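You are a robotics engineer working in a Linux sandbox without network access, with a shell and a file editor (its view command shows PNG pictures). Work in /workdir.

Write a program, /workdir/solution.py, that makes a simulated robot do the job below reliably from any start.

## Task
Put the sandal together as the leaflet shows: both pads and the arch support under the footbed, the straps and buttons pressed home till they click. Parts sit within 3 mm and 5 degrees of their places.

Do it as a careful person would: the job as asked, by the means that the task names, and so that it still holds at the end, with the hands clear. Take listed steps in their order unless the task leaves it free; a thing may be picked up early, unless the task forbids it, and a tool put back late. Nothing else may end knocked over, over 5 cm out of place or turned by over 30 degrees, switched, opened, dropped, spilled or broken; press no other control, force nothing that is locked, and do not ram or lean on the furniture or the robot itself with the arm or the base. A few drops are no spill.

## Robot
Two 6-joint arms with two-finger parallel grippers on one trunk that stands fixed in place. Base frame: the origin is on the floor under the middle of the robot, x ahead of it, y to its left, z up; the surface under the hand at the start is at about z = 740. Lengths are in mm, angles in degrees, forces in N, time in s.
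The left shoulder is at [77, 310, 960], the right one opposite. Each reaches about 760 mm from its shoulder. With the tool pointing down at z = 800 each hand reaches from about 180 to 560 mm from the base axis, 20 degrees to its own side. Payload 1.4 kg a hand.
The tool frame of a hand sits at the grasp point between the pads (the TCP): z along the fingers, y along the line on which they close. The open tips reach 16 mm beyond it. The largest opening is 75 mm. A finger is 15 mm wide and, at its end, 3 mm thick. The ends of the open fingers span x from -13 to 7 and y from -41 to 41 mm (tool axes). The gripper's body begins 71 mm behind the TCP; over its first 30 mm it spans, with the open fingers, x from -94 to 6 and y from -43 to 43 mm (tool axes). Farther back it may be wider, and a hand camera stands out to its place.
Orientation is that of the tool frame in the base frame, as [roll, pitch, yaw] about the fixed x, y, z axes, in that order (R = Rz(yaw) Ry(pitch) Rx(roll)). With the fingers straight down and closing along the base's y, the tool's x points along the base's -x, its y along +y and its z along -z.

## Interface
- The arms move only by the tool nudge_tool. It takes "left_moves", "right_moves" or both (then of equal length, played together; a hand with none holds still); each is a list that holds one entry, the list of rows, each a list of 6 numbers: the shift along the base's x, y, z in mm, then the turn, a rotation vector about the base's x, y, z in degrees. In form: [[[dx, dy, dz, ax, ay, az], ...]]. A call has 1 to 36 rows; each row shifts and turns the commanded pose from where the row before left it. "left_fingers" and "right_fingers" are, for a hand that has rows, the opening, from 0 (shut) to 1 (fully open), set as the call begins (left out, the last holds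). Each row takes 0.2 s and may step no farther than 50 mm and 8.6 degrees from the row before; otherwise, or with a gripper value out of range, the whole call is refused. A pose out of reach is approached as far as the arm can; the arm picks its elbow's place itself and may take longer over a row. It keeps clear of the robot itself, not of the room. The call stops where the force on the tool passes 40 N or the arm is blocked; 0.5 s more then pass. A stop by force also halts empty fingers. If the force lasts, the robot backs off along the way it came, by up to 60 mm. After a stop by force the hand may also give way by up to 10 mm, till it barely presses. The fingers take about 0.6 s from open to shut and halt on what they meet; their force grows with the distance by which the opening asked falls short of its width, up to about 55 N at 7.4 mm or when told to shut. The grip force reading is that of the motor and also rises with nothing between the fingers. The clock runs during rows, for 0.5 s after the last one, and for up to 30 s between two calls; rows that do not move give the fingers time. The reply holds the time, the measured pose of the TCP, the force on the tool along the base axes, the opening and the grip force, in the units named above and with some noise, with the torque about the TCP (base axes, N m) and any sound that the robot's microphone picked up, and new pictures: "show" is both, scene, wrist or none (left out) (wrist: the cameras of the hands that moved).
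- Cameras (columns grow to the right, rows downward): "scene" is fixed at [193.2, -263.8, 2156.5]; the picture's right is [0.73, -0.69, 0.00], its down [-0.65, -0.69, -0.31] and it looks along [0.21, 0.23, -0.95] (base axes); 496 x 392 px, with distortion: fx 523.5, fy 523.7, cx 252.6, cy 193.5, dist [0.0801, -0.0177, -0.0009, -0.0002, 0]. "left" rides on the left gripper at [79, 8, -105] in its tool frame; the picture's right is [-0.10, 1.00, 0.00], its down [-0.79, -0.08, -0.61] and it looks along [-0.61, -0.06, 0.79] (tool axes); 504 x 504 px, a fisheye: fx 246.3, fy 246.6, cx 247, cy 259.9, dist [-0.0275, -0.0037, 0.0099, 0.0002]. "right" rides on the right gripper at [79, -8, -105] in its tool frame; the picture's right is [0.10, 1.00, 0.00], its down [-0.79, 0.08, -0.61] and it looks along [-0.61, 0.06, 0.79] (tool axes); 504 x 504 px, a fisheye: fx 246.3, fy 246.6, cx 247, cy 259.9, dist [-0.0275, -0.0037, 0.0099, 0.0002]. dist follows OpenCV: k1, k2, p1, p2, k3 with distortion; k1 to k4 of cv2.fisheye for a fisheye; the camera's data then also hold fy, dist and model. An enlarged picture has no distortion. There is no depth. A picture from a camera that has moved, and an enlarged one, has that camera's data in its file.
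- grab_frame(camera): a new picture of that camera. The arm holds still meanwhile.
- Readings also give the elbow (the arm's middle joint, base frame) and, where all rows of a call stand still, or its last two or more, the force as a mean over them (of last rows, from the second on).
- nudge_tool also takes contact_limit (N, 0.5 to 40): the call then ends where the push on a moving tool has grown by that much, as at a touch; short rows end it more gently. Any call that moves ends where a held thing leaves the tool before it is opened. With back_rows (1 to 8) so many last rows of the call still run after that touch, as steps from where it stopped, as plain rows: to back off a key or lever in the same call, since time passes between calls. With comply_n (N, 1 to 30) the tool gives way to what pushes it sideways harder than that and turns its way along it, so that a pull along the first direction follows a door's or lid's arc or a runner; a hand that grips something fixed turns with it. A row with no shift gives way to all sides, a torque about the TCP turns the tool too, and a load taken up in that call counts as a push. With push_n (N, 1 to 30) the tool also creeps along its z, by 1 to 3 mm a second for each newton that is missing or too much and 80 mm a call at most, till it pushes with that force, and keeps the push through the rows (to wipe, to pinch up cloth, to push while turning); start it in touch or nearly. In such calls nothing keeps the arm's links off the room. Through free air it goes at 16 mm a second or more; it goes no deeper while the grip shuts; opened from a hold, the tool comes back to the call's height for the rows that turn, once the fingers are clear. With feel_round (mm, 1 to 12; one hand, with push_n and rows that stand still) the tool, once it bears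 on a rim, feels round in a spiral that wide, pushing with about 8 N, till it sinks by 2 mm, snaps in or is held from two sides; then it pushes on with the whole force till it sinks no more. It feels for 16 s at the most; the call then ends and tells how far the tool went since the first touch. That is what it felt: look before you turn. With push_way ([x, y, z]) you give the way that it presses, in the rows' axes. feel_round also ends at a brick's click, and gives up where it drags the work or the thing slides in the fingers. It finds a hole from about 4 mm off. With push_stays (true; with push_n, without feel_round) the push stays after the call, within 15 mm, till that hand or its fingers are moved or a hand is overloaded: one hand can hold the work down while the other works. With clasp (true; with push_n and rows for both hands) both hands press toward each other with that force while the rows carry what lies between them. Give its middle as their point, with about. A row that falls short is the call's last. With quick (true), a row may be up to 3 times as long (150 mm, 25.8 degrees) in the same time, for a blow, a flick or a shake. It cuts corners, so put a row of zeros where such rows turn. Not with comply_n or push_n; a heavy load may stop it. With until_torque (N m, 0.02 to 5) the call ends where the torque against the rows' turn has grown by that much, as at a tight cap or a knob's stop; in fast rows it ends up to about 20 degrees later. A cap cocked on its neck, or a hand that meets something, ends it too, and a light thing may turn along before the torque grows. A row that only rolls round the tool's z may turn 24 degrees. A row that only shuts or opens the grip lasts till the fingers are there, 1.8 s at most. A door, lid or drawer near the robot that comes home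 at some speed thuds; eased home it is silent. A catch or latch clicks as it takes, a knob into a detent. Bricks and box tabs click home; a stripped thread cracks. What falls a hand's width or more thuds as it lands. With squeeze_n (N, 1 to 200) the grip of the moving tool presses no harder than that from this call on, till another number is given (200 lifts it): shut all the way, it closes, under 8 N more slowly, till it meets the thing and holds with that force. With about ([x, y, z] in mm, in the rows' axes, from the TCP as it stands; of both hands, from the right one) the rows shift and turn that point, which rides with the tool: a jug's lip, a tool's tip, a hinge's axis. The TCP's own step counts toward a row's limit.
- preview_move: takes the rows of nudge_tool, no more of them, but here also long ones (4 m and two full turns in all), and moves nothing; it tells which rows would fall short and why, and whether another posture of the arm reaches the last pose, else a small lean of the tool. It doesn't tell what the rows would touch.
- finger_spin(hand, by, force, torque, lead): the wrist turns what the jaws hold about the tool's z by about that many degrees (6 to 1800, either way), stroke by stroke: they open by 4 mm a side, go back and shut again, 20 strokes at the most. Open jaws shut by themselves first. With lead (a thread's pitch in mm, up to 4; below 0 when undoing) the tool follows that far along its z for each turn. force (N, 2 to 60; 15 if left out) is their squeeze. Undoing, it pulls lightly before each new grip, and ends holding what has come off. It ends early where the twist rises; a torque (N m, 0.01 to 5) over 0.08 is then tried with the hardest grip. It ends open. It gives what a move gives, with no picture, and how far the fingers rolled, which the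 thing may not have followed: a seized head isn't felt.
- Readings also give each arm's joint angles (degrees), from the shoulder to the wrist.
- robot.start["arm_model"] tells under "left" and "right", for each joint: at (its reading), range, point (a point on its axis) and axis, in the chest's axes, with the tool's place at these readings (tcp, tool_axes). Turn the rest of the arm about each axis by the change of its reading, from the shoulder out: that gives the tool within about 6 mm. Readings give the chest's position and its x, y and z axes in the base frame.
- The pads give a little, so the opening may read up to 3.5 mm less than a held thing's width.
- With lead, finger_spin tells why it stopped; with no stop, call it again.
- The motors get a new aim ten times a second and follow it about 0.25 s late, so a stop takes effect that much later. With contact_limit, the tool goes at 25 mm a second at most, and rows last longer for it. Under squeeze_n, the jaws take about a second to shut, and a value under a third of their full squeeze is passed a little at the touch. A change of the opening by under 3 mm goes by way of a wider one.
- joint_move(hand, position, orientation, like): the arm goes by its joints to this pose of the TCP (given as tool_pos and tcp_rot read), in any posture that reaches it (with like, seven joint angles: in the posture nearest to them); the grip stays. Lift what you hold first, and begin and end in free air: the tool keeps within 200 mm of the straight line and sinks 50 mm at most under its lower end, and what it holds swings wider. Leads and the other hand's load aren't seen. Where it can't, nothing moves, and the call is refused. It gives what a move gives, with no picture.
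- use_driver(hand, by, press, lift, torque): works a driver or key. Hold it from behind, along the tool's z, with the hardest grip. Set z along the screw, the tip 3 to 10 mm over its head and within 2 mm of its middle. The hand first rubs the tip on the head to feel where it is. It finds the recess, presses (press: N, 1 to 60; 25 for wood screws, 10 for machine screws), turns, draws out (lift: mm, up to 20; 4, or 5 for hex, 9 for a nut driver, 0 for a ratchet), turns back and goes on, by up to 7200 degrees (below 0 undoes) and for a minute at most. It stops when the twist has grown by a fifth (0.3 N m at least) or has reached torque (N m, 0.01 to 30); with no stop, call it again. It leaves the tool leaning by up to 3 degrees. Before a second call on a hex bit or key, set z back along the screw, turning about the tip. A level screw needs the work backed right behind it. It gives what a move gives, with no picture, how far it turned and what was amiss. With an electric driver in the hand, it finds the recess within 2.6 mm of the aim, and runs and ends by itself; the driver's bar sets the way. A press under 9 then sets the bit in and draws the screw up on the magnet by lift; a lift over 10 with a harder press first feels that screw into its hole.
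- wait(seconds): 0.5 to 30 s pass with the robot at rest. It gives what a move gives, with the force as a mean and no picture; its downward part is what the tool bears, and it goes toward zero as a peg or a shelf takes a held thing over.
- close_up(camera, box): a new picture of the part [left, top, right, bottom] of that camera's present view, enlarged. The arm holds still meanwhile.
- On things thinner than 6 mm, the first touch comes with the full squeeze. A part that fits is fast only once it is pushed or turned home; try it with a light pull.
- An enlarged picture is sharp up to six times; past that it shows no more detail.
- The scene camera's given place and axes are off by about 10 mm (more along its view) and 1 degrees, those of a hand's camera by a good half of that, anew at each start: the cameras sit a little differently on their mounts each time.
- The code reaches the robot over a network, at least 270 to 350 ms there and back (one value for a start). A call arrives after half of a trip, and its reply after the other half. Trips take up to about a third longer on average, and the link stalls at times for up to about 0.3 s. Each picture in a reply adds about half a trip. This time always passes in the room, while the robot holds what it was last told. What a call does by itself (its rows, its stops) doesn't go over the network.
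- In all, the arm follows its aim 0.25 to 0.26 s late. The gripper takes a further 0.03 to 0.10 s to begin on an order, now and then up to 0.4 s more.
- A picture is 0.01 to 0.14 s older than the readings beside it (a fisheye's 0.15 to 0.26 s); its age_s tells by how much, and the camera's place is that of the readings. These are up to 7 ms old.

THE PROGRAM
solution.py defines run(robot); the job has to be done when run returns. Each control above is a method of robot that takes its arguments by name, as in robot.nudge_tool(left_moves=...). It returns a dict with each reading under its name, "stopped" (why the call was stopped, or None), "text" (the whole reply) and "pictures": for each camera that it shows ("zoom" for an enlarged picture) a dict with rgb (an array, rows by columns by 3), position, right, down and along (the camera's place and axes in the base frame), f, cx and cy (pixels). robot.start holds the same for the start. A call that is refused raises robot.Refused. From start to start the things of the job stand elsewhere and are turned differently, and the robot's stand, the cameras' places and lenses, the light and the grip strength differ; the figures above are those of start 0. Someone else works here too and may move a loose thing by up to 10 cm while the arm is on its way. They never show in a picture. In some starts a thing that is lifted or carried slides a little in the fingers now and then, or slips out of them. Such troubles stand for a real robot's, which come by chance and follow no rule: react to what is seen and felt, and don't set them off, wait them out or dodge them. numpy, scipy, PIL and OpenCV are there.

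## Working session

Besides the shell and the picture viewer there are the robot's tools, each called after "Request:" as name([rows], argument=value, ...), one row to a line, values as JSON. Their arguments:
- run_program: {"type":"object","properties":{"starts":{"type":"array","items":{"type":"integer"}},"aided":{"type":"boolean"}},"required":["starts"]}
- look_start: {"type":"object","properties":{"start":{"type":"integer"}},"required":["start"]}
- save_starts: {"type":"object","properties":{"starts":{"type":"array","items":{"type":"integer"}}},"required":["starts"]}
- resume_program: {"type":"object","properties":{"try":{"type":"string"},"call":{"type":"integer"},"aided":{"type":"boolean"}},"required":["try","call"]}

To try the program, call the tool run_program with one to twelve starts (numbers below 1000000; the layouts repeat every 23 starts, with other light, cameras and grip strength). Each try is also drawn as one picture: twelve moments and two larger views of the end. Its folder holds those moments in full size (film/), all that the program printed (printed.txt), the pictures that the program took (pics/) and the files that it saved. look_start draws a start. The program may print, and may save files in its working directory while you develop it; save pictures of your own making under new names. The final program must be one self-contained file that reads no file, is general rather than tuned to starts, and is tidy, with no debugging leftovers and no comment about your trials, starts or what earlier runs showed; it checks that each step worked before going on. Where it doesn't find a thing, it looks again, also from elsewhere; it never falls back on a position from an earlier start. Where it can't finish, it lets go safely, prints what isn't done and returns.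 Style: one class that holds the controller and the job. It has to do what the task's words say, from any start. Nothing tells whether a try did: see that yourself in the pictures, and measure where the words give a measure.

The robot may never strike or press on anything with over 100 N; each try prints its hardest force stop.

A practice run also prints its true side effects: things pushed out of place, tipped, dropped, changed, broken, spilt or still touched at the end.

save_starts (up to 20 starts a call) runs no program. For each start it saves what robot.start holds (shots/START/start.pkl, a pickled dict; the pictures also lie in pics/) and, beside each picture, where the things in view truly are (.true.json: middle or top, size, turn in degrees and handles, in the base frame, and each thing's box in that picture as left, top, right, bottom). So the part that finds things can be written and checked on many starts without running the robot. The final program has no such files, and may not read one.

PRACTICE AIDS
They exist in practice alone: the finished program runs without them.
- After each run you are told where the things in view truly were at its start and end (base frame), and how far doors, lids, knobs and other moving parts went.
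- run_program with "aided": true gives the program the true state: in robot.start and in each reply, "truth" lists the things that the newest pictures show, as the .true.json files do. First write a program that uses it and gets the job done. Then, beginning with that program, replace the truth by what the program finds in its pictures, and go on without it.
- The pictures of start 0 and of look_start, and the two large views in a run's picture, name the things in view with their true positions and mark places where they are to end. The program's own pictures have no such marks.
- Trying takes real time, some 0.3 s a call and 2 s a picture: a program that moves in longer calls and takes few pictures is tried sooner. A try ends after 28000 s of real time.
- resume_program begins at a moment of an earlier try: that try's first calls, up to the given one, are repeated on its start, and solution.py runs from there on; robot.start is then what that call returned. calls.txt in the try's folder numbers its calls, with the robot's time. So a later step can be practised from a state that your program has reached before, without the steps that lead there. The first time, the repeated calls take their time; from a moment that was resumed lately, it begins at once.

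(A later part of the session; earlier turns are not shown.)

```bash
cd /workdir; sed -n 278,500p src/70_job.py
```

```text
        clouds += [apply(inv(view.arm.mount), piece) for piece in hand_pieces(view.width)[:2]]
        mask = cv2.dilate(np.uint8(cv2.blur(view.rgb.max(2), (5, 5)) < 7), np.ones((13, 13)))
        for cloud in clouds:
            cloud = cloud[unit(cloud)[:, 2] > 0.2]
            if len(cloud) > 2:
                cv2.fillConvexPoly(mask, cv2.convexHull(np.int32(np.round(project(view.cam, cloud)))), 1)
        return cv2.dilate(mask, np.ones((5, 5)))

    def picture(self, arm):
        return self.view(arm, self.robot.grab_frame(camera=arm.hand)["pictures"][arm.hand])

    def close_up(self, arm, points):
        """An enlarged picture round points that are given in the camera's axes."""
        pixels = np.clip(project(arm.lens, points), 0, 503)
        half = np.clip(np.ptp(pixels, axis=0).max() / 2 + 6, 42, 125)
        middle = np.clip((pixels.min(0) + pixels.max(0)) / 2, half, 503 - half)
        frame_box = [int(v) for v in (*(middle - half), *(middle + half))]
        return self.view(arm, self.robot.close_up(camera=arm.hand, box=frame_box)["pictures"]["zoom"])

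    def look_at(self, arm, points):
        """A picture that shows these points, enlarged if they allow it."""
        points = apply(inv(self.tool(arm) @ arm.mount), points)
        return self.close_up(arm, points) if np.ptp(project(arm.lens, points), axis=0).max() < 300 else self.picture(arm)

    # ------------------------------------------------------------ calibration

    def fit_mount(self, arm, views):
        """Finds how the camera sits on the hand from pictures of the fingers."""
        fingers = [finger_shape(view.width) for view in views]

        def fit_from(mount):
            for reach in 10, 8, 6, 5, 4, 3, 2, 1.5, 1, 0.6:
                rows = [edge_rows(shape, np.eye(4), make_view(view.cam, mount), reach, 200) for shape, view in zip(fingers, views)]
                J, offset, clear, pixels = map(np.concatenate, zip(*rows))
                J = -np.c_[J[:, :3], J[:, 3:] - np.radians(np.cross(mount[:3, 3], J[:, :3]))]
                step, _, hits = robust_step(J, offset, clear, pixels, np.repeat([0.03, 10], 3), gap(arm.mount, mount))
                mount = moved(mount, step)
            return Record(pose=mount, share=hits.mean())

        arm.mount = best_of(map(fit_from, jogged(arm.mount, 10))).pose

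    def sight(self, view, anchor, found):
        """Notes where a view shows a thing that lies flat, the anchor with this number."""
        floor = np.diag(np.repeat([0.5, 0.15], 3) ** 2)
        noise = np.linalg.inv(found.information + 1e-5 * np.eye(6)) + floor
        self.sightings.append(Record(arm=view.arm, q=view.q, anchor=anchor, root=np.linalg.inv(np.linalg.cholesky(noise)),
                                     seen=view.arm.mount @ inv(view.pose) @ found.pose))

    def calibrate(self):
        """Fits the errors of both arms, and the places of the anchors, to all sightings."""
        if not self.sightings:
            return
        hand = np.array([HANDS.index(sighting.arm.hand) for sighting in self.sightings])
        base = np.array([arm.base for arm in self.arms])[hand]
        q, anchor, root, seen = (np.array([getattr(s, key) for s in self.sightings]) for key in ("q", "anchor", "root", "seen"))
        n = len(USUAL_ERRORS)

        def unpack(x):
            steps = np.zeros((len(self.anchors), 6))
            steps[:, [0, 1, 5]] = x[2 * n:].reshape(-1, 3) * [100, 100, 30]
            return USUAL_ERRORS + x[:2 * n].reshape(2, n) * ERROR_SPREAD, moved(np.array(self.anchors), steps)

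        def misfit(x):
            errors, anchors = unpack(x)
            off = np.einsum("nij,nj->ni", root, gap(true_tool(base, q, errors[hand]) @ seen, anchors[anchor]))
            return np.r_[x, (off / (1 + (off ** 2).sum(1, keepdims=True) / 20) ** 0.35).ravel()]

        first = [(arm.errors - USUAL_ERRORS) / ERROR_SPREAD for arm in self.arms] + [np.zeros(3 * len(self.anchors))]
        errors, anchors = unpack(least_squares(misfit, np.concatenate(first), ftol=1e-4, max_nfev=15).x)
        self.anchors = list(anchors)
        for arm, values in zip(self.arms, errors):
            arm.errors = values

    def find_boards(self, views):
        """Finds both boards and calibrates the arms by them."""
        board = self.boards[0]
        poses = raised(postures(board, 48), BOARD_TOP - TABLE)
        self.anchors = [T for _, T in guesses(views, "green", board.skin[:90], poses, (50, -700), (750, 600), 2, 100)]
        for reaches in (30, 30, 20, 12, 6), (12, 6, 3), (4, 2, 1):
            self.sightings = []
            for view in views:
                view.pose = self.tool(view.arm, view.q) @ view.arm.mount
                for k, T in enumerate(self.anchors):
                    found = fit(board.shape, T, [view], reaches, (reaches[0], reaches[0] / 6))
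                    if found.share > 0.45 and found.hits > 40:
                        self.sight(view, k, found)
            self.calibrate()
        for view in views:
            view.pose = self.tool(view.arm, view.q) @ view.arm.mount
        for board, T in zip(self.boards, self.anchors):
            board.pose = T

    def measure_grey(self, views):
        """Takes the table's grey, as each hand camera shows it, from between and round the boards."""
        a, b = (board.pose for board in self.boards)
        rim = np.c_[np.vstack([oblong(300, 300, 20), circle(205)]), np.zeros(56)]
        places = np.vstack([apply(a, rim), apply(b, rim), apply(shift((a + b)[:3, 3] / 2), rim * 0.6)])
        for arm in self.arms:
            colours = []
            for view in (view for view in views if view.arm is arm):
                col, row = np.clip(project(view.cam, apply(inv(view.pose), places)), 0, 503).astype(int).T
                colours.append(view.rgb[row, col][view.mask[row, col] == 0])
            colours = np.vstack(colours) + 3.0
            tints = np.log(colours / colours.mean(1, keepdims=True))
            arm.grey = np.median(colours[np.linalg.norm(tints - np.median(tints, 0), axis=1) < 0.08], 0) - 3
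        for view in views:
            view.grey, view.likeness = view.arm.grey, {}

    # ------------------------------------------------------------ finding the parts

    def look_round(self, calibrating=False):
        """Pictures of the whole table from the lookouts of both hands."""
        views = []
        for arm in self.arms:
            own = []
            for k in range(len(LOOKOUTS)):
                self.travel(arm, self.lookout(arm, k), FULL_OPENING)
                own.append(self.picture(arm))
            if calibrating:
                fingers = [self.close_up(arm, apply(inv(arm.mount), finger_rings(FULL_OPENING)[:, :6].reshape(-1, 3)))]
                self.travel(arm, self.lookout(arm, 0), 20)
                fingers.append(self.close_up(arm, apply(inv(arm.mount), finger_rings(20)[:, :7].reshape(-1, 3))))
                self.fit_mount(arm, own[-3:] + fingers)
            views += own
        return views

    def find_leaflet(self, views):
        right, left = sorted((board.pose[:3, 3] for board in self.boards), key=lambda middle: middle[1])
        facing = heading(left - right) - 90
        middle = ((left + right) / 2 + about(Z, facing)[:3, 0] * 200)[:2]
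        (_, T), = guesses(views, "white", self.leaflet.border, about(Z, facing + np.arange(-45, 46, 3.0)), middle - 300, middle + 300, 1)
        self.leaflet.pose = fit(self.leaflet.shape, T, views, (20, 12, 6, 4), (30, 30, 5, 0.3, 1, 10), 80).pose

    def find_part(self, part, views):
        """The pose in which a part best meets what is still unexplained in the views.

        The outsole is sought by the footbed or the toe strap where those cover it. Near where a part was, it is likelier.
        """
        mark = [other for other in self.with_contents(part) if other.colour in (part.colour, "tan", "red")][-1]
        marks = apply(mark.seat if mark.seated else np.eye(4), mark.skin[:90])
        middles = np.array([board.pose[:2, 3] for board in self.boards])
        poses = raised(postures(part, 48) if part.radius > 30 else part.rests[:1], 4)
        options = guesses(views, mark.colour, marks, poses, middles.min(0) - 280, middles.max(0) + 280, 14, heights=self.leaflet_heights())
        shape, best = self.whole(part).shape, (-np.inf, options[0][1])
        for score, T in options:
            score = np.sqrt(max(score, 0)) * 0.5 ** sum(norm(apply(T, part.middle) - place) < 25 for place in part.missed)
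            if part.pose is not None and norm((T - part.pose)[:2, 3]) > 130:
                score *= 0.7
            if score * 0.85 > best[0]:
                found = fit(shape, T, nearest(views, T[:3, 3], 7), (10, 7, 5, 3, 2), (8, 10), 60, 1)
                best = max(best, (score * found.share, found.pose), key=lambda option: option[0])
        self.note("find", part, Record(score=best[0], at=best[1][:3, 3].round()))
        return best[1]

    def find_parts(self, views):
        explain(views, self.leaflet)
        for part in sorted([self.outsole] + self.to_do(), key=lambda part: -part.radius):
            self.put(part, self.find_part(part, views))
            for found in self.with_contents(part):
                explain(views, found)

    def find_sockets(self, views):
        boards = np.logical_or(*(area(apply(board.pose, board.shape.V)) for board in self.boards))
        self.sockets = boards & (plan_view(views, "tan", [*MAP_CORNER, SOCKET_TOP], CELL, MAP_SIZE) > 0.4)

    def survey(self):
        """Finds all parts; the first time, it also finds what stands about them and calibrates the arms."""
        first = self.outsole.pose is None
        views = self.look_round(first)
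        if first:
            self.find_boards(views)
            self.measure_grey(views)
            self.find_leaflet(views)
        self.find_parts(views)
        if first:
            self.find_sockets(views)
        self.note("survey", self.outsole, Record())

    def inspect(self, part, margin, earlier=()):
        """Two enlarged views of a part with a margin round it, from elsewhere than the earlier ones."""
        views = []
        for _ in range(2):
            arm, q = self.vantage(part, [*earlier, *views])
            self.travel(arm, q, FULL_OPENING)
            around = apply(part.pose, part.middle) + ball(part.radius + margin)
            views.append(self.close_up(arm, apply(inv(self.tool(arm) @ arm.mount), around)))
        return views

    def locate(self, part):
        """Measures where a loose part lies now, or the outsole with what is seated in it."""
        views = self.inspect(part, 10)
        near = distance_to(area(apply(part.pose, part.skin[:200]))) < 8
        found = fit_closely(self.whole(part), part.pose, views, np.ptp(self.heights(self.with_contents(part))[near]) < 1)
        self.note("locate", part, found)
        if found.share < 0.45:
            part.missed.append(apply(part.pose, part.middle))
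            raise RuntimeError(f"the {part.name} is not where it was seen")
        self.put(part, self.settled(part, found.pose))

    def put(self, part, pose):
        """Notes a part's pose, and so those of all that is seated in it."""
        part.pose = pose
        for other in self.steps:
            if other.seated:
                other.pose = self.outsole.pose @ other.seat

    def whole(self, part, but=None):
        """A part as it shows: the outsole with what is seated in it."""
        shown = [other for other in self.with_contents(part)[1 + 3 * self.footbed.seated:] if other is not but]
        return Record(**{**vars(part), "shape": joined([part.shape] + [placed(other.seat, other.top) for other in shown])})

    def note(self, *things):
        pass

    # ------------------------------------------------------------ planning

    def efforts(self, part, poses, arm, grips, openings, room=None):
        """What it costs a hand to hold a part in each of the poses, by each grip, turned by each symmetry."""
        local = part.folds[None] @ grips[:, None]
        costs = np.full((len(poses), *local.shape[:2]), np.inf)
        lowest = (poses[:, 2, :] @ (local @ np.c_[HAND[::9], np.ones(len(HAND[::9]))].T)).min(-1)
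        at = np.nonzero(np.moveaxis(lowest, -1, 0) > TABLE)
        tools, openings = poses[at[0]] @ local[at[1:]], np.minimum(openings[at[1]], FULL_OPENING)
```

```bash
cd /workdir; sed -n 500,695p src/70_job.py
```

```text
        tools, openings = poses[at[0]] @ local[at[1:]], np.minimum(openings[at[1]], FULL_OPENING)
        cost = np.zeros(len(tools))
        stages = tools, tools @ shift(-APPROACH * Z), raised(tools, APPROACH * 0.7)
        for stage in stages:
            ok = cost < np.inf
            cost[ok] += strain(self.joints_for(arm, stage[ok], exact=len(tools) < 20000)) / 2 if ok.any() else 0
        for stage in stages[:2] if room is not None else ():
            ok = cost < np.inf
            cost[ok] += self.tightness(arm, room, stage[ok], openings[ok]) if ok.any() else 0
        costs[at] = cost
        return costs

    def tightness(self, arm, room, tools, openings):
        """A cost for how near a hand and its wrist come to things."""
        return crowding(room, tools, openings) + elbow_room(room, arm.base @ chain(self.joints_for(arm, tools, False)))

    def resting(self, part, spots, count, heights):
        """The poses at these spots in which a part lies level on the table or a board, with room round it."""
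        poses = postures(part, count)
        outlines = apply(poses, part.skin[:150]) * [1, 1, 0]
        kernel = np.ones((11, 11))
        high, low = cv2.dilate(heights, kernel), cv2.erode(np.where(self.table_top(), heights, 0), kernel)
        under = cells(spots[:, None, None] + outlines)
        top = high[under].max(-1)
        spot, posture = np.nonzero((top - low[under].min(-1) < 1) & (top < BOARD_TOP + 1))
        return shift(spots[spot] * [1, 1, 0] + np.outer(top[spot, posture], Z)) @ poses[posture]

    def stopovers(self, part, reserved=None):
        """Poses for setting a part down: near each hand and between both, away from other things."""
        heights = self.heights(self.with_contents(part))
        if reserved is not None:
            heights[reserved] = 1000
        spots = np.argwhere(self.table_top()[::8, ::8]) * 8 * CELL + MAP_CORNER
        poses = self.resting(part, np.c_[spots, np.zeros(len(spots))], 12, heights)
        middles, rests = apply(poses, part.middle)[:, :2].round(), poses[:, 2, 2].round()
        _, spot, turns = np.unique(np.c_[middles, rests], axis=0, return_inverse=True, return_counts=True)
        spare = distance_to(heights > BOARD_TOP + 1)[cells(middles)] - part.radius
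        reach = [np.abs(np.linalg.norm(middles - arm.base[:2, 3], axis=1) - 350) for arm in self.arms]
        taken = np.zeros(len(poses), bool)
        for rest in np.unique(rests):
            for cost in *reach, np.maximum(*reach):
                cost = np.where(rests == rest, cost + 1.5 * np.maximum(0, 70 - spare) + 60 / turns[spot], np.inf)
                for _ in range(3):
                    best = cost.argmin()
                    taken |= (spot == spot[best]) & (cost < np.inf)
                    cost[np.linalg.norm(middles - middles[best], axis=1) < 45] = np.inf
        return poses[taken]

    def picking(self, part, arm, room):
        """What it costs a hand to take a part in each way, turned by each symmetry. A way that was tried before costs more."""
        ways = part.ways
        costs = self.efforts(part, part.pose[None], arm, ways.poses, ways.openings, room)[0] + ways.costs[:, None]
        way, fold = np.nonzero(costs < np.inf)
        tools = part.pose @ part.folds[fold] @ ways.poses[way]
        for tool in part.tried:
            costs[way, fold] += 3 * np.exp(-np.square((tools - tool)[:, :3, :3]).sum((1, 2)) / 0.3)
        return costs

    def prospects(self, part, goals, costs, seating, reserved=None):
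        """Where a held part may go, what the rest of its way costs from there, and so from each grip of each hand."""
        stops = self.stopovers(part, reserved)
        slants, ends = slanted(part, stops)
        places = np.concatenate([goals, stops, slants])
        rooms = [self.room(arm, [part]) for arm in self.arms]
        efforts = np.stack([self.efforts(part, places, arm, part.grips, part.widths + LEEWAY, room).min(-1) for arm, room in zip(self.arms, rooms)], 1)
        at_goals, at_stops = efforts[:len(goals)], efforts[len(goals):]
        onward = (at_goals + costs[:, None, None]).min(0, initial=np.inf) + seating
        for _ in range(4):
            rest = (at_stops[:len(stops)] + onward).min((1, 2)) + REGRIP
            rest = np.r_[rest, rest[ends] + 3]
            onward = np.minimum(onward, (at_stops + rest[:, None, None]).min(0, initial=np.inf))
        picks = np.array([self.picking(part, arm, room) for arm, room in zip(self.arms, rooms)])
        return Record(places=places, rest=np.r_[costs, rest], goals=len(goals), ease=picks.min(),
                      picks=picks + onward[:, part.ways.grip, None])

    def best_pull(self, part):
        """The cheapest way to draw a sole within reach: its cost, the hand, the hook and the sole's shift."""
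        best, heights = (np.inf, None, None, None), self.heights(self.with_contents(part))
        fixed, points = self.ground(), apply(part.pose, part.skin[:400])
        underside = points[part.skin[:400, 2] < 0.5, 2].max()
        for arm in self.arms:
            room, inward = self.room(arm, [part]), unit((arm.base - part.pose)[:3, 3] * [1, 1, 0])
            usable = part.hooks.ways @ part.pose[:3, :3].T @ inward > 0.5
            hooks = part.hooks.poses[usable]
            broadside = part.pose[:3, 1] * np.sign(part.pose[:3, 1] @ inward)
            for way in [apply(about(Z, a), unit(broadside * [1, 1, 0])) * d for a in (-20, 0, 20) for d in (45, 70, 100) if len(hooks)]:
                swept = cells(points + np.linspace(0, 1, 11)[:, None, None] * way)
                bumps = [(layer[swept] > np.maximum(layer[swept][0], underside) + 4).mean() for layer in (fixed, heights)]
                end = shift(way) @ part.pose
                costs = self.efforts(part, np.array([part.pose, end]), arm, hooks, np.zeros(len(hooks)), room).sum(0)[:, 0] + part.hooks.costs[usable]
                picks = self.efforts(part, end[None], arm, part.ways.poses, part.ways.openings, room)[0, :, 0] + part.ways.costs
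                cost = costs.min() + min(picks.min(), 40) + 1000 * bumps[0] + 40 * bumps[1] ** 0.5 + norm(way) / 100
                best = min(best, (cost, arm, hooks[costs.argmin()], way), key=lambda option: option[0])
        return best

    def work_places(self):
        """Poses for the outsole, the present one first; what the steps cost at each, and how near each part lies."""
        spots = np.argwhere(self.table_top()[::12, ::12]) * 12 * CELL + MAP_CORNER
        reach = np.array([np.linalg.norm(spots - arm.base[:2, 3], axis=1) for arm in self.arms])
        spots = spots[(reach.max(0) < 680) & (reach.min(0) < 520)]
        poses = np.concatenate([self.outsole.pose[None], self.resting(self.outsole, np.c_[spots, np.zeros(len(spots))], 24, self.ground())])
        outlines = cells(apply(poses, self.outsole.skin[:300]))
        costs, distances = np.zeros(len(poses)), []
        for part in self.to_do():
            distance = distance_to(area(apply(part.pose, part.skin[:200])))[outlines].min(-1)
            distance[0] = max(distance[0], 12)
            costs += np.where(distance < 12, 2 * REGRIP, 0.6 * REGRIP * np.clip(1 - distance / (40 + 40 * part.clicks), 0, 1))
            distances.append(distance)
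        for part in self.to_do():
            usable = np.flatnonzero(part.seating < np.inf)[::2 if len(part.folds) < 3 else 3]
            few, grips = Record(folds=part.folds[::1 + len(part.folds) // 12]), (part.grips[usable], part.widths[usable])
            picks = np.array([self.efforts(few, part.pose[None], arm, *grips)[0].min(-1) for arm in self.arms])
            picks = np.minimum(picks - min(picks.min(), 100), REGRIP) + part.seating[usable]
            for some in np.array_split(np.flatnonzero(costs < np.inf), 1 + len(poses) // 300):
                seats = raised(poses[some] @ part.seat, part.entry)
                seating = np.stack([self.efforts(few, seats, arm, *grips).min(-1) for arm in self.arms], 1) + picks
                costs[some] += np.minimum(seating.min((1, 2)), 100)
        return poses, costs, np.array(distances).T

    # ------------------------------------------------------------ handling

    def measure_grip(self, arm, views, others=()):
        """Corrects where the held part lies in the hand, and tells whether it was found there.

        It may have slid or swung round, or lie as in one of the other grips.
        """
        part = arm.held
        views = [make_view(view.cam, arm.mount, mask=view.mask) for view in views]
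        shape = placed(inv(arm.grip), self.whole(part).shape)
        found = fit(shape, np.eye(4), views, (3, 2, 1.5, 1, 0.7), (1.5, 0.4, 1.5, 1.5, 3, 1.5))
        if found.share < 0.8:
            steps = np.vstack([np.zeros(6), np.kron([[1], [-1], [2], [-2]], np.diag([5, 0, 5, 12, 12, 12])[[0, 2, 3, 4, 5]])])
            slides = shift(PAD_MIDDLE) @ moved(np.eye(4), steps) @ shift(-PAD_MIDDLE)
            other = best_of(fit(shape, T, views, (6, 4, 3, 2, 1.5, 1, 0.7), (4, 1, 4, 6, 12, 6), 140)
                            for T in (*(inv(grip) @ arm.grip for grip in others), *slides))
            found = other if other.share > max(found.share + 0.1, 0.6) else found
        self.note("grip", part, found)
        if found.share > 0.3:
            arm.grip = inv(found.pose @ inv(arm.grip))
        return found.share > 0.3

    def check_grip(self, arm, views, others=()):
        if not self.measure_grip(arm, views, others):
            raise RuntimeError(f"the {arm.held.name} does not lie in the hand as it should")

    def station(self, part, arm, pose, opening):
        """A place short of a pose from which the camera sees it; the hand stands aside where something is in the way."""
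        aside, room = np.array([0.0, 30, 60]), self.room(arm, [part])
        stations = pose @ shift(np.outer(aside, (-1, 0, -0.3)) - APPROACH * Z)
        sight = clearance(room, np.linspace((stations @ arm.mount)[:, :3, 3], pose[:3, 3], 16)[:-4]).min(0)
        costs = self.tightness(arm, room, stations, np.full(3, opening)) + strain(self.joints_for(arm, stations))
        return stations[np.argmin(costs + aside / 6 + 30 * np.clip(1.5 - sight / 8, 0, 1))]

    def come_to(self, part, arm, tool, opening):
        """Brings the hand to the pose tool on a part; gives the part's pose as this hand saw it from near by."""
        way, station = (part.pose @ tool)[:3, 2], self.station(part, arm, part.pose @ tool, opening)
        self.travel(arm, self.joints_for(arm, shift(-5 * way) @ station), opening)
        self.close_in(arm, station, way)
        view = self.look_at(arm, surroundings(part, part.pose))
        found = fit_nearby(self.whole(part), view)
        self.note("pregrasp", part, found)
        if found.share < 0.45:
            raise RuntimeError(f"the {part.name} is not where it was seen")
        for _ in range(2):
            self.close_in(arm, found.pose @ tool @ shift(-20 * Z), way)
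        self.glide(arm, found.pose @ tool, 3.5)
        return found.pose

    def pull(self, part, arm, hook, way):
        """Draws a sole along the table with shut fingers."""
        self.come_to(part, arm, hook, 0)
        self.note("hooked", part, Record(way=way.round()))
        pushing = {"push_n": 4, "push_way": [0, 0, -1]} if part.hooks.bearing else {}
        if pushing:
            self.press(arm, 4, 6)
        end = self.tool(arm)[:3, 3] + way + 8 * unit(way)
        for _ in range(2):
            left = (end - self.tool(arm)[:3, 3]) @ unit(way)
            if left > 6:
                self.nudge(arm, np.tile(np.r_[5 * unit(way), 0, 0, 0], (round(left / 5), 1)), **pushing)
        self.start_afresh(arm)
        self.glide(arm, shift(Z * 6 - 12 * unit(way)) @ self.tool(arm))
        self.glide(arm, raised(self.tool(arm), APPROACH))
        self.put(part, shift(way) @ part.pose)
        self.survey()

    def grasp(self, part, arm, k, fold):
        """Grips a part in way number k, turned by a symmetry; gives the grip in which the fingers came to it."""
        tool, opening, number = fold @ part.ways.poses[k], part.ways.openings[k], part.ways.grip[k]
        part.tried.append(part.pose @ tool)
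        reached = inv(self.come_to(part, arm, tool, opening)) @ self.tool(arm)
        self.set_fingers(arm, 0)
        self.note("closed", part, Record(off=gap(reached, tool).round(1), opening=opening))
        if not max(part.widths[number] - 6, 1.5) < self.width(arm) < opening - 2.5:
            self.withdraw(arm, opening)
            raise RuntimeError(f"the fingers have missed the {part.name}")
```

```bash
cd /workdir; cat src/30_parts.py; cat src/60_room.py
```

```text
# ---------------------------------------------------------------- the parts and what stands about them

# A part's origin lies in the middle of its underside. The outsole's x axis points to the toe.
SOLE_EDGE = smooth([
    (-131.9, 0.6), (-130.5, -10.1), (-125.8, -20.3), (-116.6, -29.6), (-103.9, -35.0), (-89.0, -37.7),
    (-71.6, -38.5), (-51.9, -38.4), (-32.1, -39.1), (-22.2, -40.8), (-17.9, -45.3), (-16.2, -49.8),
    (-13.0, -52.0), (3.6, -51.9), (7.2, -50.2), (12.3, -47.4), (19.6, -48.1), (24.9, -51.2), (27.8, -56.5),
    (30.7, -58.2), (47.2, -58.4), (50.6, -56.9), (54.1, -52.6), (61.6, -50.3), (67.8, -50.5), (71.6, -52.9),
    (75.2, -54.4), (92.4, -54.3), (94.7, -52.0), (95.6, -40.9), (100.1, -34.9), (111.3, -26.0), (122.5, -14.2),
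    (129.1, -2.5), (131.1, 8.0), (129.7, 18.0), (123.8, 28.6), (112.2, 38.5), (100.9, 44.9), (96.5, 49.1),
    (94.8, 55.4), (91.8, 58.0), (75.5, 57.9), (71.8, 56.3), (67.4, 52.2), (60.1, 51.0), (54.1, 51.9),
    (50.2, 55.2), (46.6, 56.1), (29.9, 55.9), (27.3, 52.3), (27.0, 43.5), (22.7, 37.2), (16.5, 34.2),
    (11.1, 33.5), (7.0, 35.2), (3.2, 36.4), (-13.6, 36.4), (-16.1, 34.4), (-18.5, 29.9), (-23.0, 26.6),
    (-29.0, 25.7), (-41.2, 28.4), (-56.1, 31.7), (-71.0, 34.8), (-85.7, 36.3), (-99.2, 35.5), (-110.3, 32.9),
    (-119.6, 27.4), (-126.5, 19.5), (-130.5, 10.5)], 2)
CAVITY_EDGE = smooth([
    (-127.3, 0.6), (-126.1, -9.2), (-121.0, -19.4), (-110.0, -28.2), (-91.4, -33.0), (-71.6, -34.2),
    (-51.8, -34.1), (-32.1, -34.9), (-17.3, -36.2), (-0.1, -39.4), (17.2, -43.1), (34.5, -46.2), (51.7, -47.1),
    (69.0, -44.2), (86.5, -37.6), (103.6, -26.6), (118.4, -12.1), (126.9, 8.0), (119.7, 26.5), (104.6, 37.9),
    (87.4, 44.5), (70.0, 46.7), (52.6, 45.5), (35.5, 39.0), (17.9, 29.8), (0.4, 23.4), (-16.7, 20.4),
    (-31.5, 21.7), (-51.3, 26.2), (-71.0, 30.3), (-90.7, 31.9), (-108.9, 28.6), (-119.6, 21.3), (-125.5, 11.5)], 3)
HEEL_POCKET, BALL_POCKET, ARCH_POCKET = (-89.4, 0.1), (57.2, 0.1), (-16.6, -7.9)
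TOE_SLOTS, MIDDLE_SLOTS, INSTEP_SLOTS = (83.1, 1.7, 100), (39.2, -1.1, 102), (-4.7, -7.7, 76)  # x, y, span
POCKET_FLOOR, SLOT_FLOOR, CAVITY_FLOOR, RIM = 5.5, 9.0, 11.0, 19.0
BOARD_TOP, SOCKET_TOP = TABLE + 9, TABLE + 20
BRIGHT, YELLOWISH, REDDISH, BLUISH = (1 / 3, 1 / 3, 1 / 3), (0.5, 0.5, -1), (1, -0.6, -0.4), (-1, 0, 1)
WARM, GREENISH, WHITISH = (1, 0, -1), (-0.75, 1.5, -0.75), (0, 0, 1)
LEEWAY = 10.0  # by which the fingers open wider than a part
PAD_MIDDLE = np.array([1.0, 0, 10])
LEANS = np.arange(-37.5, 38, 7.5)
STEEP = np.array([-60, -52.5, -45, 45, 52.5, 60])
ALL_ROUND = np.arange(-180, 180, 7.5)
ANY_SLANT = np.c_[circle(30, n=12), np.zeros(12)]


def grips(place, leans, width, seating=lambda side, lean: (lean / 20) ** 2, sides=(0,), depth=0.0, skews=(0, 0), rise=0.0):
    """Grips that close along the y axis of the frame place and come down its z axis, leaning.

    width is the part's there, and seating gives the cost of seating the part so held. The hand may
    come askew, turned about z and x by up to skews; the part then comes round as the fingers shut.
    Tilted about x, the hand stays higher by rise for each degree.
    """
    yaws, tilts = (np.unique(np.linspace(-limit, limit, 7)) for limit in skews)
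    slants = [(raised(about(Z, yaw) @ about(X, tilt), rise * abs(tilt)), (yaw / 8) ** 2 + (tilt / (0.4 * skews[1] + 1)) ** 2)
              for yaw in yaws for tilt in tilts]
    tools = [(about(Z, side) @ about(Y, 180 - lean) @ shift(depth * Z - PAD_MIDDLE), seating(side, lean))
             for side in sides for lean in leans]
    return [Record(pose=place @ tool, width=width, seating=cost,
                   ways=[(place @ slant @ tool, skew + 4 * (skew > 1e-6)) for slant, skew in slants]) for tool, cost in tools]


def between(points, T, width):
    """Where, along the line on which they close, a part's points lie between the fingers of a hand at T."""
    x, y, z = apply(inv(T), points).T
    return y[(z < 17) & (x < 9.5) & (x > 0.86 * z - 18) & (np.abs(y) < width / 2 + 22)]


def squared(points, hold):
    """A grip on a band that bends about x, turned till the fingers lie flattest on it."""
    middle = apply(hold.pose, PAD_MIDDLE)
    poses = shift(middle) @ about(X, np.arange(-30, 31, 3.0)) @ shift(-middle) @ hold.pose
    y, T = min(((between(points, T, hold.width), T) for T in poses), key=lambda option: np.ptp(option[0]))
    T = T @ shift(Y * (y.max() + y.min()) / 2)
    return Record(pose=T, width=np.ptp(y), seating=hold.seating, ways=[(T, (np.ptp(y) - hold.width) ** 2 / 8)])


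def ways_to_grip(points, holds):
    """How a hand may come to each of the holds, centred on the part's points between its fingers and clear of all others."""
    tree, out = cKDTree(points), []
    for k, hold in enumerate(holds):
        for T, cost in hold.ways:
            y = between(points, T, hold.width)
            T, opening = T @ shift(Y * (y.max() + y.min()) / 2), min(np.ptp(y) + LEEWAY, FULL_OPENING)
            hand = np.vstack([apply(T @ shift(-Z * back), HAND + OPENS * opening) for back in (0, 6, 15)])
            if opening - np.ptp(y) > 5.5 and tree.query(hand, distance_upper_bound=5)[0].min() > 2.5:
                out.append((k, T, opening, cost + (LEEWAY - opening + np.ptp(y)) ** 2 / 4))
    return out


def hooks(right, left, height, bearing):
    """Poses of shut fingers from which they can draw a sole sideways, to its right or left; those directions; and costs.

    The tips stand at this height by the sole's centre of mass, at these values of y; bearing tells whether
    they bear down as they draw. The more the fingers slope, the sooner they ride up.
    """
    poses, ways, costs = map(np.array, zip(*(
        (shift((3, y, 0)) @ down(side * 90 + yaw, lean) @ about(Z, roll) @ shift(-16 * Z), -side * Y, ((lean + abs(roll) / 6) / 15) ** 2)
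        for side, y in ((1, right), (-1, left)) for yaw in range(-30, 31, 15) for lean in range(8, 45, 6) for roll in (-90, 0, 90))))
    return Record(poses=raised(poses, height - apply(poses, HAND)[..., 2].min(-1)), ways=ways, costs=costs, bearing=bearing)


def make_part(name, colour, shape, folds=1, holds=(), seat=(0, 0, 0), entry=0.0, rests=(), bulk=None, **more):
    """folds tells the symmetry about z, entry how far the part sinks into its seat on the outsole,
    and rests by which turns it may lie other than upright. Its top is what shows of it when it is seated.
    slants are the turns from which it falls upright (1) or onto its side (0) by itself."""
    points = skin(bulk or shape)
    middle = (points.min(0) + points.max(0)) / 2
    lying = [shift(np.r_[-apply(T, middle)[:2], -apply(T, shape.V)[:, 2].min()]) @ T for T in turn([np.zeros(3), *rests])]
    sunk = max(min(entry, RIM - seat[2]), 0)
    top = Record(**{**vars(shape), "V": np.maximum(shape.V, [-np.inf, -np.inf, sunk]),
                    "sign": shape.sign * (shape.V[shape.edges, 2].max(1) >= sunk)})
    part = Record(name=name, colour=colour, shape=shape, top=top, skin=points, middle=middle, rests=np.array(lying),
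                  radius=np.linalg.norm(points - middle, axis=1).max(), folds=about(Z, np.arange(folds) * 360 / folds),
                  seat=shift(seat), entry=entry, pose=None, seated=False, doubted=False, missed=[], tried=[],
                  clicks="forces" in more,
                  **{"forces": (), "hooks": None, "tolerance": 1.0, "covers": (), "reversible": False, "slants": {}, **more})
    if holds:
        numbers, poses, openings, costs = map(np.array, zip(*ways_to_grip(points, holds)))
        used, numbers = np.unique(numbers, return_inverse=True)
        part.grips, part.widths, part.seating = (np.array([getattr(holds[k], key) for k in used]) for key in ("pose", "width", "seating"))
        part.ways = Record(grip=numbers, poses=poses, openings=openings, costs=costs)
    return part


def make_outsole():
    lofts = [prism(SOLE_EDGE, [(0, 0), (RIM - 1.8, 0), (RIM, 1.8)], caps=(False, False), sign=-1),
             prism(CAVITY_EDGE, [(RIM, -1.8), (RIM - 1.8, 0), (CAVITY_FLOOR, 0)], recess=True, crease=1)]
    for edge in circle(17.6, HEEL_POCKET), circle(21.6, BALL_POCKET), oblong(67.2, 23.4, 9.6, ARCH_POCKET):
        lofts.append(prism(edge, [(CAVITY_FLOOR, 0), (POCKET_FLOOR, 0)], recess=True, crease=0))
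    for x, y, span in TOE_SLOTS, MIDDLE_SLOTS, INSTEP_SLOTS:
        lofts += [prism(oblong(14.8, 4.9, 0, (x, y + side * span / 2)), [(RIM, -1.7), (RIM - 1.7, 0), (SLOT_FLOOR, 0)],
                        recess=True, crease=1) for side in (-1, 1)]
    waist = [hold for x in (-33, -40) for hold in grips(shift((x, -6, 11)) @ about(Z, -6), LEANS, 66, sides=(0, 180), skews=(6, 6))]
    return make_part("outsole", "black", solid(BRIGHT, *lofts), 1, waist, hooks=hooks(ARCH_POCKET[1], ARCH_POCKET[1], POCKET_FLOOR + 3, True),
                     bulk=joined([prism(SOLE_EDGE, [(0, 0), (CAVITY_FLOOR, 0)]), *lofts[:2]]))


def make_pad(name, colour, tint, radius, pocket):
    shape = solid(tint, prism(circle(radius), [(0, 1), (1, 0), (12.4, 0), (14, 1.2)]))
    holds = grips(shift(Z * 12.5), LEANS, 2 * radius, lambda side, lean: (lean / (14 if lean > 0 else 20)) ** 2)
    holds += grips(shift(Z * 9), STEEP, 2 * radius, lambda side, lean: 10 + (lean / 20) ** 2)
    return make_part(name, colour, shape, 24, holds, (*pocket, POCKET_FLOOR), CAVITY_FLOOR - POCKET_FLOOR, [90 * Y],
                     tolerance=0.6, proud=3, reversible=True, slants={1: ANY_SLANT})


def make_arch():
    shape = solid(WHITISH, prism(oblong(66, 22.2, 9), [(0, 1.2), (1.2, 0), (12.5, 0), (14, 1.5)]))
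    holds = grips(shift(Z * 13), LEANS, 22, skews=(27, 18))
    holds += grips(shift(Z * 12.5) @ about(Z, 90), np.r_[LEANS, STEEP], 66, lambda side, lean: 6 + (lean / 20) ** 2)
    return make_part("arch support", "white", shape, 2, holds, (*ARCH_POCKET, POCKET_FLOOR), CAVITY_FLOOR - POCKET_FLOOR, [90 * X],
                     tolerance=0.6, proud=3, reversible=True, slants={1: [30 * X, -30 * X]})


def make_footbed():
    def shows_outsole(side, lean):
        return (lean / 20) ** 2 if (lean > 10) == (side == 0) else np.inf

    shape = solid(WARM, prism(CAVITY_EDGE, [(0, 1.8), (1, 0.8), (16.4, 0.8), (18, 2.4)]))
    waist = grips(shift((-24, -7.4, 14)) @ about(Z, -4.8), LEANS, 54.2, shows_outsole, (0, 180), skews=(27, 9))
    return make_part("footbed", "tan", shape, 1, waist, (0, 0, CAVITY_FLOOR), RIM - CAVITY_FLOOR, hooks=hooks(54, -68, 4, False),
                     proud=5, covers=("heel pad", "arch support", "ball pad"))


def make_strap(name, colour, tint, slots, height, stud):
    """A band on two tabs, whose centre line is a superellipse that reaches this height."""
    half = slots[2] / 2
    a = np.linspace(0, np.pi / 2, 300)
    line = np.vstack([(half, 10), np.c_[half * np.cos(a) ** 0.685, 15 + (height - 15) * np.sin(a) ** 0.685]])
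    run = np.r_[0, np.cumsum(np.linalg.norm(np.diff(line, axis=0), axis=1))]
    line = np.column_stack([np.interp(np.linspace(0, run[-1], 13), run, column) for column in line.T])
    line = np.vstack([line, line[-2::-1] * [-1, 1]])
    normal = unit(np.gradient(line, axis=0))[:, ::-1] * [1, -1]
    normal[[0, -1]] = (1, 0), (-1, 0)
    outer = line + normal * 2.5
    inner = line - normal * (2.5 + 3.5 * np.maximum(0, 1 - np.abs(line[:, :1]) / 25))
    rings = [[(x, *p) for x, p in ((10, o), (11, o - n), (11, i + n), (10, i), (-10, i), (-11, i + n), (-11, o - n), (-10, o))]
             for o, i, n in zip(outer, inner, normal)]
    lofts = [loft(rings)] + [prism(oblong(14, 4, 0, (0, y)), [(0, 1.2), (1.2, 0), (10, 0)], caps=(True, False))
                             for y in (-half, half)]
    shape = solid(tint, *lofts)
    if stud:
        post = prism(circle(2.7, n=12), [(height + 2.5, 0), (height + 7.8, 0), (height + 9, 1.2)])
        shape = joined([shape, solid(YELLOWISH, post)])
    holds = grips(shift(Z * (height - 1.7)) @ about(Z, 90), LEANS, 22, lambda side, lean: (lean / 12) ** 2, depth=5, skews=(27, 18))
    points = skin(shape, 2)
    for k in 2, 4, 6, 8:
        across = np.r_[0, normal[k]]
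        place = frame((0, *line[k]), np.cross(across, X), across, X)
        holds += [squared(points, hold) for hold in grips(place, ALL_ROUND, 5, lambda side, lean: np.inf, (0, 180))]
    return make_part(name, colour, shape, 2, holds, (*slots[:2], SLOT_FLOOR), RIM - SLOT_FLOOR,
                     [90 * Y] if stud else [90 * Y, 180 * Y], forces=(18, 25, 30), proud=6, covers=("footbed",), crown=height + 4.5,
                     slants={0: [35 * Y, -35 * Y]})


def make_button(strap):
    shape = solid(YELLOWISH, prism(circle(10), [(12, 9), (11.5, 5.5), (10.4, 2.3), (9.4, 0.9), (8.2, 0), (0, 0)], crease=3, vagueness=1.2),
                  prism(circle(3.2, n=16), [(0, -1.1), (1.1, 0)], recess=True, crease=0, sign=2))
    holds = grips(shift(Z * 8), ALL_ROUND[np.abs(ALL_ROUND) < 50], 20, lambda side, lean: (lean / 5) ** 2 if abs(lean) < 20 else np.inf,
                  skews=(0, 27), rise=0.2)
    holds += grips(shift(Z * 4), ALL_ROUND[np.abs(ALL_ROUND) > 50], 20, lambda side, lean: np.inf)
    return make_part(f"button of the {strap.name}", "brass", shape, 24, holds, strap.seat[:3, 3] + Z * strap.crown,
                     4.5, [90 * Y, 180 * Y], forces=(12, 18, 24), proud=3.5, covers=(strap.name,),
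                     slants={1: ANY_SLANT, 0: [9 * Y, -9 * Y]})


def make_steps():
    """The parts that go into the outsole, in the order of the leaflet."""
    middle = make_strap("middle strap", "white", WHITISH, MIDDLE_SLOTS, 63.2, True)
    instep = make_strap("instep strap", "blue", BLUISH, INSTEP_SLOTS, 77.5, True)
    return [make_pad("heel pad", "orange", WARM, 17, HEEL_POCKET), make_arch(),
            make_pad("ball pad", "yellow", YELLOWISH, 21, BALL_POCKET), make_footbed(),
            make_strap("toe strap", "red", REDDISH, TOE_SLOTS, 50.1, False), middle, instep,
            make_button(middle), make_button(instep)]


def make_board():
    """The green top of a board."""
    return make_part("board", "green", solid(GREENISH, prism(oblong(277.6, 277.6), [(0, 0), (0.05, 0)])), 4)


def make_leaflet():
    """An A3 sheet that leans back from its lower edge, along x."""
    sheet = loft([[(x + back, y, z) for x, y, z in ((0, -210, 0), (0, 210, 0), (135, 210, 265), (135, -210, 265))]
                  for back in (0, 1)])
    side = np.linspace((5, 200, 6), (75, 200, 143), 8)
    return make_part("leaflet", "white", solid(BRIGHT, sheet),
                     border=np.vstack([np.linspace(side[0] * [1, -1, 1], side[0], 40), side, side * [1, -1, 1]]))


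# ---------------------------------------------------------------- free space, as a map of heights

CELL, MAP_CORNER, MAP_SIZE = 2.0, np.array([-150.0, -900.0]), np.array([560, 860])
MARGINS = np.float32([1, 3, 6, 12, 24, 44])


def cells(points):
    index = np.clip((points[..., :2] - MAP_CORNER) / CELL + 0.5, 0, MAP_SIZE - 1).astype(np.int32)
    return index[..., 0], index[..., 1]


def area(points):
    """The map's cells within the convex hull of points."""
    corners = cv2.convexHull(np.column_stack(cells(points)[::-1]))
    return cv2.fillConvexPoly(np.zeros(MAP_SIZE, np.uint8), corners, 1) > 0


def distance_to(region):
    return cv2.distanceTransform(np.uint8(~region), cv2.DIST_L2, 5) * CELL


def on_map(heights, points):
    np.maximum.at(heights, cells(points), points[:, 2])


def swell(heights):
    """The heights with all things grown sideways by each of the margins."""
    layers = [heights]
    for radius in np.diff(np.ceil(MARGINS / CELL), prepend=0).astype(int):
        layers.append(cv2.dilate(layers[-1], cv2.getStructuringElement(cv2.MORPH_ELLIPSE, (2 * radius + 1,) * 2)))
    return layers[1:]


def clearance(room, points):
    """How far points keep from all things in a swollen map, up to the last margin."""
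    index, z = np.ravel_multi_index(cells(points), MAP_SIZE), np.float32(points[..., 2])
    return np.max([np.minimum(z - layer.take(index), margin) for layer, margin in zip(room, MARGINS)], 0)


def crowding(room, poses, openings):
    """A cost for how near a hand in these poses comes to things; its tips may come nearest."""
    wanted = np.clip(3 + 0.2 * (16 - HAND[:, 2]), 0, 16)
    costs = [np.zeros(0)]
    for first in range(0, len(poses), 1000):
        some = slice(first, first + 1000)
        lack = (1 - clearance(room, apply(poses[some], HAND + OPENS * openings[some, None, None])) / wanted).max(-1)
        costs.append(np.where(lack < 0.85, 12 * np.maximum(lack, 0) ** 2, np.inf))
    return np.concatenate(costs)
```

```bash
cd /workdir; cat src/10_geom.py | head -60; cat dev/hook.py; cat dev/n.sh
```

```text
from types import SimpleNamespace as Record

import cv2
import numpy as np
from scipy.interpolate import CubicSpline
from scipy.linalg import block_diag
from scipy.optimize import least_squares
from scipy.spatial import cKDTree
from scipy.spatial.transform import Rotation

# ---------------------------------------------------------------- rigid motions (mm, degrees)

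X, Y, Z = np.eye(3)
HANDS = ("left", "right")
TABLE = 740.0


def unit(v):
    v = np.asarray(v, float)
    return v / (np.linalg.norm(v, axis=-1, keepdims=True) + 1e-12)


def norm(v):
    return float(np.linalg.norm(v))


def shift(vector):
    """The 4x4 shift by a vector. This and the next helpers also take stacks."""
    vector = np.asarray(vector, float)
    T = np.tile(np.eye(4), vector.shape[:-1] + (1, 1))
    T[..., :3, 3] = vector
    return T


def turn(vector):
    """The 4x4 turn about the origin by a rotation vector."""
    vector = np.asarray(vector, float)
    T = shift(vector * 0)
    T[..., :3, :3] = Rotation.from_rotvec(vector.reshape(-1, 3), degrees=True).as_matrix().reshape(vector.shape + (3,))
    return T


def about(axis, degrees):
    return turn(np.multiply.outer(degrees, axis))


def inv(T):
    out = shift(-np.einsum("...ji,...j->...i", T[..., :3, :3], T[..., :3, 3]))
    out[..., :3, :3] = np.swapaxes(T[..., :3, :3], -1, -2)
    return out


def apply(T, points):
    points = np.asarray(points, float)
    return points @ np.swapaxes(T[..., :3, :3], -1, -2) + (T[..., None, :3, 3] if points.ndim > 1 else T[..., :3, 3])


def moved(T, step):
    """T shifted by step[:3] and turned about its own origin by step[3:], in the outer axes."""
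    step = np.asarray(step, float)
# dev harness: logs views and states
exec(open('/workdir/dev/lib.py').read())
import copy,traceback
def snap(j):
    return dict(arms=[dict(errors=a.errors,mount=a.mount,grey=a.grey,grip=a.grip,held=a.held and a.held.name,parked=a.parked,lag=a.lag,sag=a.sag,goal=a.goal,samples=a.samples,span=a.span) for a in j.arms],
      parts=[{k:v for k,v in vars(p).items() if k in('pose','seated','doubted')} for p in j.parts+j.boards+[j.leaflet]],sockets=j.sockets,
      readings={k:v for k,v in j.readings.items() if k not in('pictures','truth')})
def restore(j,s):
    for a,d in zip(j.arms,s['arms']): vars(a).update(d); a.held=next((p for p in j.parts if p.name==d['held']),None)
    for p,d in zip(j.parts+j.boards+[j.leaflet],s['parts']): vars(p).update(d)
    j.sockets=s['sockets']; j.readings=s['readings']
class Spy:
    def __init__(s,robot,job): s.robot=robot; s.job=job; s.start=robot.start; s.Refused=robot.Refused; s.n=0
    def __getattr__(s,name):
        def call(**k):
            r=getattr(s.robot,name)(**k); s.n+=1
            s.job.log.append(dict(kind='call',name=name,call=s.n,args=k,by=[f.name for f in traceback.extract_stack()[-6:-1]],reply={a:b for a,b in r.items() if a!='pictures'}))
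            if r.get('stopped') or r.get('heard'): say('     #%d'%s.n,r.get('stopped') or '',r.get('heard') or '')
            return r
        return call
def say(*a): print(*a,file=open('notes.txt','a'))
def fmt(v,n=1): return '['+' '.join('%.*f'%(n,x) for x in v)+']'
class Dev(SandalJob):
    def __init__(s,robot): s.log=[]; s.tag=''; s.npic=0; super().__init__(Spy(robot,s))
    def view(s,arm,cam):
        v=super().view(arm,cam); c={k:x for k,x in cam.items() if k!='rgb'}
        s.log.append(dict(kind='view',hand=arm.hand,cam=c,n=s.npic,call=s.robot.n,state=snap(s),by=[f.name for f in traceback.extract_stack()[-6:-1]],tag=s.tag)); s.npic+=1; return v
    def note(s,kind,part,f=None):
        f=f or Record(); s.log.append(dict(kind=kind,state=snap(s),part=part.name,found={k:v for k,v in vars(f).items()},call=s.robot.n)); o=''
        arm=next((a for a in s.arms if a.held),None) or next((a for a in s.arms if not a.parked),s.arms[0])
        if kind in('locate','pregrasp'): o='d'+fmt(gap(f.pose@shift(part.middle),part.pose@shift(part.middle)))+' tilt %.0f'%angle(f.pose[:3,2],Z)
        elif kind=='grip': o=fmt(gap(f.pose,np.eye(4)))
        elif kind=='aim': o=fmt(gap(f.pose@part.seat,s.outsole.pose@part.seat))
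        elif kind=='closed': o='w %.1f'%s.width(arm)
        elif kind=='work': o=fmt(f.pose[:3,3],0)
        elif 'pose' in vars(f) and arm.held: o=fmt(gap(s.tool(arm)@inv(arm.grip),f.pose))+' F'+fmt(s.readings[arm.hand+'_force'],0)
        say('#%d %s %s %s'%(s.robot.n,part.name[:4] if 'button' not in part.name else 'b'+part.name[14:17],kind,o),*('%s=%.2f'%(k,v) if isinstance(v,float) else '%s=%s'%(k,v) for k,v in vars(f).items() if k not in('pose','information','drift','hits')))
    def dump(s): pickle.dump((s.robot.start,s.log),open('log.pkl','wb'))
def load(run):
    d=glob.glob(f'/workdir/runs/{run}')[0]; st,log=pickle.load(open(d+'/log.pkl','rb')); j=SandalJob(Record(start=st,Refused=KeyError))
    files=[f for f in sorted(glob.glob(d+'/pics/*.png'),key=lambda f:int(os.path.basename(f).split('_')[0])) if not os.path.basename(f).startswith('000_')]
    for e in log:
        if e['kind']=='view': e['file']=files[e['n']-sum(x['kind']=='view' for x in log)]
    return j,log
def getview(j,e,state=None):
    restore(j,state or e['state']); j.readings=e['state']['readings']
    return j.view(j.arms[HANDS.index(e['hand'])],dict(e['cam'],rgb=cv2.imread(e['file'])[:,:,::-1].copy()))
def bgr(v,g=1.3): return np.clip(v.cam['rgb'][:,:,::-1]*float(g),0,255).astype('uint8').copy()
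def dots(a,v,P,col=(0,255,0),r=14):
    for u in project(v.cam,apply(inv(v.pose),P)):
        if np.abs(u).max()<2000: cv2.circle(a,(int(u[0]*16+.5),int(u[1]*16+.5)),r,col,-1,cv2.LINE_AA,4)
    return a
def outline(a,v,shape,T,col=(255,0,255),n=150,r=16):
    P=contour(shape,inv(v.pose)@T,v,n).P
    return dots(a,v,apply(T,P),col,r) if len(P) else a
def truth(s):
    out=[]
    for s2 in (s%23,s%23+23):
      for f in glob.glob(f'/workdir/shots/{s2}/pics/*.true.json'):
        for t in json.load(open(f))['things']:
            if not any(u['name']==t['name'] and norm(np.subtract(u['centre'],t['centre']))<15 for u in out): out.append(t)
    return out
def gauge(j,tr):
    A=[];B=[]
    for b in j.boards:
        t=min([t for t in tr if 'board' in t['name']],key=lambda t:norm(t['centre']-b.pose[:3,3])); A.append(t['centre'][:2]+[749]); B.append(b.pose[:3,3])
    A=np.array(A);B=np.array(B); W=shift(B.mean(0))@about(Z,heading(B[1]-B[0])-heading(A[1]-A[0]))@shift(-A.mean(0))
    for t in tr: t['c']=apply(W,t['centre']); t['y']=t['yaw']+heading(W[:3,0])
    return W
def match(part,tr):
    return min([t for t in tr if part.name.split()[0] in t['name'] and 'board' not in t['name']],key=lambda t:norm(t['c']-apply(part.pose,part.middle)))
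#!/bin/bash
# n.sh RUN LO HI [pattern]
awk -v lo=$2 -v hi=$3 '{n=substr($1,2)+0; if(n>=lo&&n<=hi) print}' /workdir/runs/*$1/notes.txt | grep -E "${4:-.}" | grep -v -E "${5:- find }" | sed 's/share=/s/; s/ -0\.0/ 0/g; s/ 0\.0/ 0/g' | cut -c1-125
```

```bash
cd /workdir; for s in 253 255 257 263 271 273; do echo == $s; grep -n -i setback runs/029_start$s/printed.txt; done; dev/n.sh 029_start253 0 2000 'work|plan|pull|place|hooked' | head -60
```

```text
== 253
1:Setback: the footbed does not get any nearer to its place.
== 255
1:Setback: the button of the middle strap is not where it was seen.
== 257
1:Setback: the outsole is not where it was seen.
== 263
1:Setback: the toe strap is not where it was seen.
2:Setback: the button of the instep strap does not lie in the hand as it should.
== 271
1:Setback: the button of the instep strap is not where it was seen.
== 273
1:Setback: no hand reaches the button of the middle strap.
2:Setback: no hand reaches the button of the middle strap.
3:Setback: the button of the middle strap does not lie in the hand as it should.
4:Setback: the fingers have missed the button of the instep strap.
5:Setback: the fingers have missed the button of the instep strap.
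#40 outs work [498 -108 740] cost=104.69 stay=385.13
#44 midd plan  hand=1 k=318 cost=0.00 ease=0.00 skew=0.00
#53 midd place  place=0 goals=46 cost=0.00
#60 outs work [498 -108 740] cost=76.69 stay=383.86
#65 outs plan  hand=0 k=0 cost=inf ease=inf skew=8.70
#65 outs pull  cost=8.03
#72 outs hooked  way=[-96. -28.   0.]
#115 outs plan  hand=1 k=480 cost=78.75 ease=2.07 skew=2.07
#124 outs place  place=0 goals=60 cost=76.71
#140 heel plan  hand=0 k=10 cost=20.46 ease=5.14 skew=0.00
#149 heel place  place=32 goals=1 cost=15.32
#160 heel plan  hand=1 k=7 cost=1.73 ease=0.00 skew=0.00
#170 heel place  place=0 goals=1 cost=1.75
#193 arch plan  hand=0 k=514 cost=4.77 ease=0.00 skew=0.00
#202 arch place  place=0 goals=1 cost=4.64
#238 ball plan  hand=1 k=3 cost=2.51 ease=0.00 skew=0.00
#247 ball place  place=0 goals=1 cost=0.56
#270 foot plan  hand=0 k=0 cost=inf ease=5.74 skew=7.39
#270 foot pull  cost=5.10
#276 foot hooked  way=[-41.  18.   0.]
#317 foot plan  hand=0 k=0 cost=inf ease=0.17 skew=7.39
#317 foot pull  cost=3.46
#323 foot hooked  way=[-42.  16.   0.]
#364 foot plan  hand=0 k=0 cost=inf ease=0.00 skew=7.39
#364 foot pull  cost=2.23
#370 foot hooked  way=[-43.  13.   0.]
#411 foot plan  hand=0 k=0 cost=inf ease=0.00 skew=7.39
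#411 foot pull  cost=1.32
#417 foot hooked  way=[-40. -21.   0.]
#458 foot plan  hand=0 k=0 cost=inf ease=0.00 skew=7.39
#458 foot pull  cost=0.73
#464 foot hooked  way=[-43.  12.   0.]
#506 foot plan  hand=0 k=0 cost=inf ease=0.00 skew=7.39
#506 foot pull  cost=0.73
#512 foot hooked  way=[-45.   7.   0.]
#553 foot plan  hand=0 k=0 cost=inf ease=0.00 skew=7.39
#553 foot pull  cost=0.73
#559 foot hooked  way=[-45.   2.   0.]
#630 outs work [426 -12 740] cost=24.75 stay=50.84
#634 outs plan  hand=1 k=480 cost=26.82 ease=2.07 skew=2.07
#643 outs place  place=0 goals=60 cost=25.25
#673 foot plan  hand=0 k=165 cost=0.56 ease=0.00 skew=0.00
#682 foot place  place=0 goals=1 cost=0.56
#700 toe  plan  hand=1 k=604 cost=64.57 ease=1.97 skew=0.24
#709 toe  place  place=68 goals=1 cost=62.58
#721 toe  plan  hand=0 k=556 cost=50.68 ease=1.50 skew=0.20
#730 toe  place  place=138 goals=1 cost=48.48
#741 toe  plan  hand=0 k=655 cost=40.27 ease=0.14 skew=5.68
#750 toe  place  place=33 goals=1 cost=32.31
#761 toe  plan  hand=0 k=514 cost=14.55 ease=0.06 skew=0.00
#770 toe  place  place=0 goals=1 cost=12.70
#791 midd plan  hand=1 k=318 cost=0.39 ease=0.00 skew=0.00
#800 midd place  place=0 goals=1 cost=0.39
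#820 inst plan  hand=1 k=318 cost=0.59 ease=0.00 skew=0.00
#829 inst place  place=0 goals=1 cost=0.83
#849 bmid plan  hand=1 k=45 cost=1.22 ease=1.22 skew=0.00
#858 bmid place  place=0 goals=1 cost=0.00
#879 bins plan  hand=1 k=45 cost=1.28 ease=1.28 skew=0.00
#888 bins place  place=0 goals=1 cost=0.00
```

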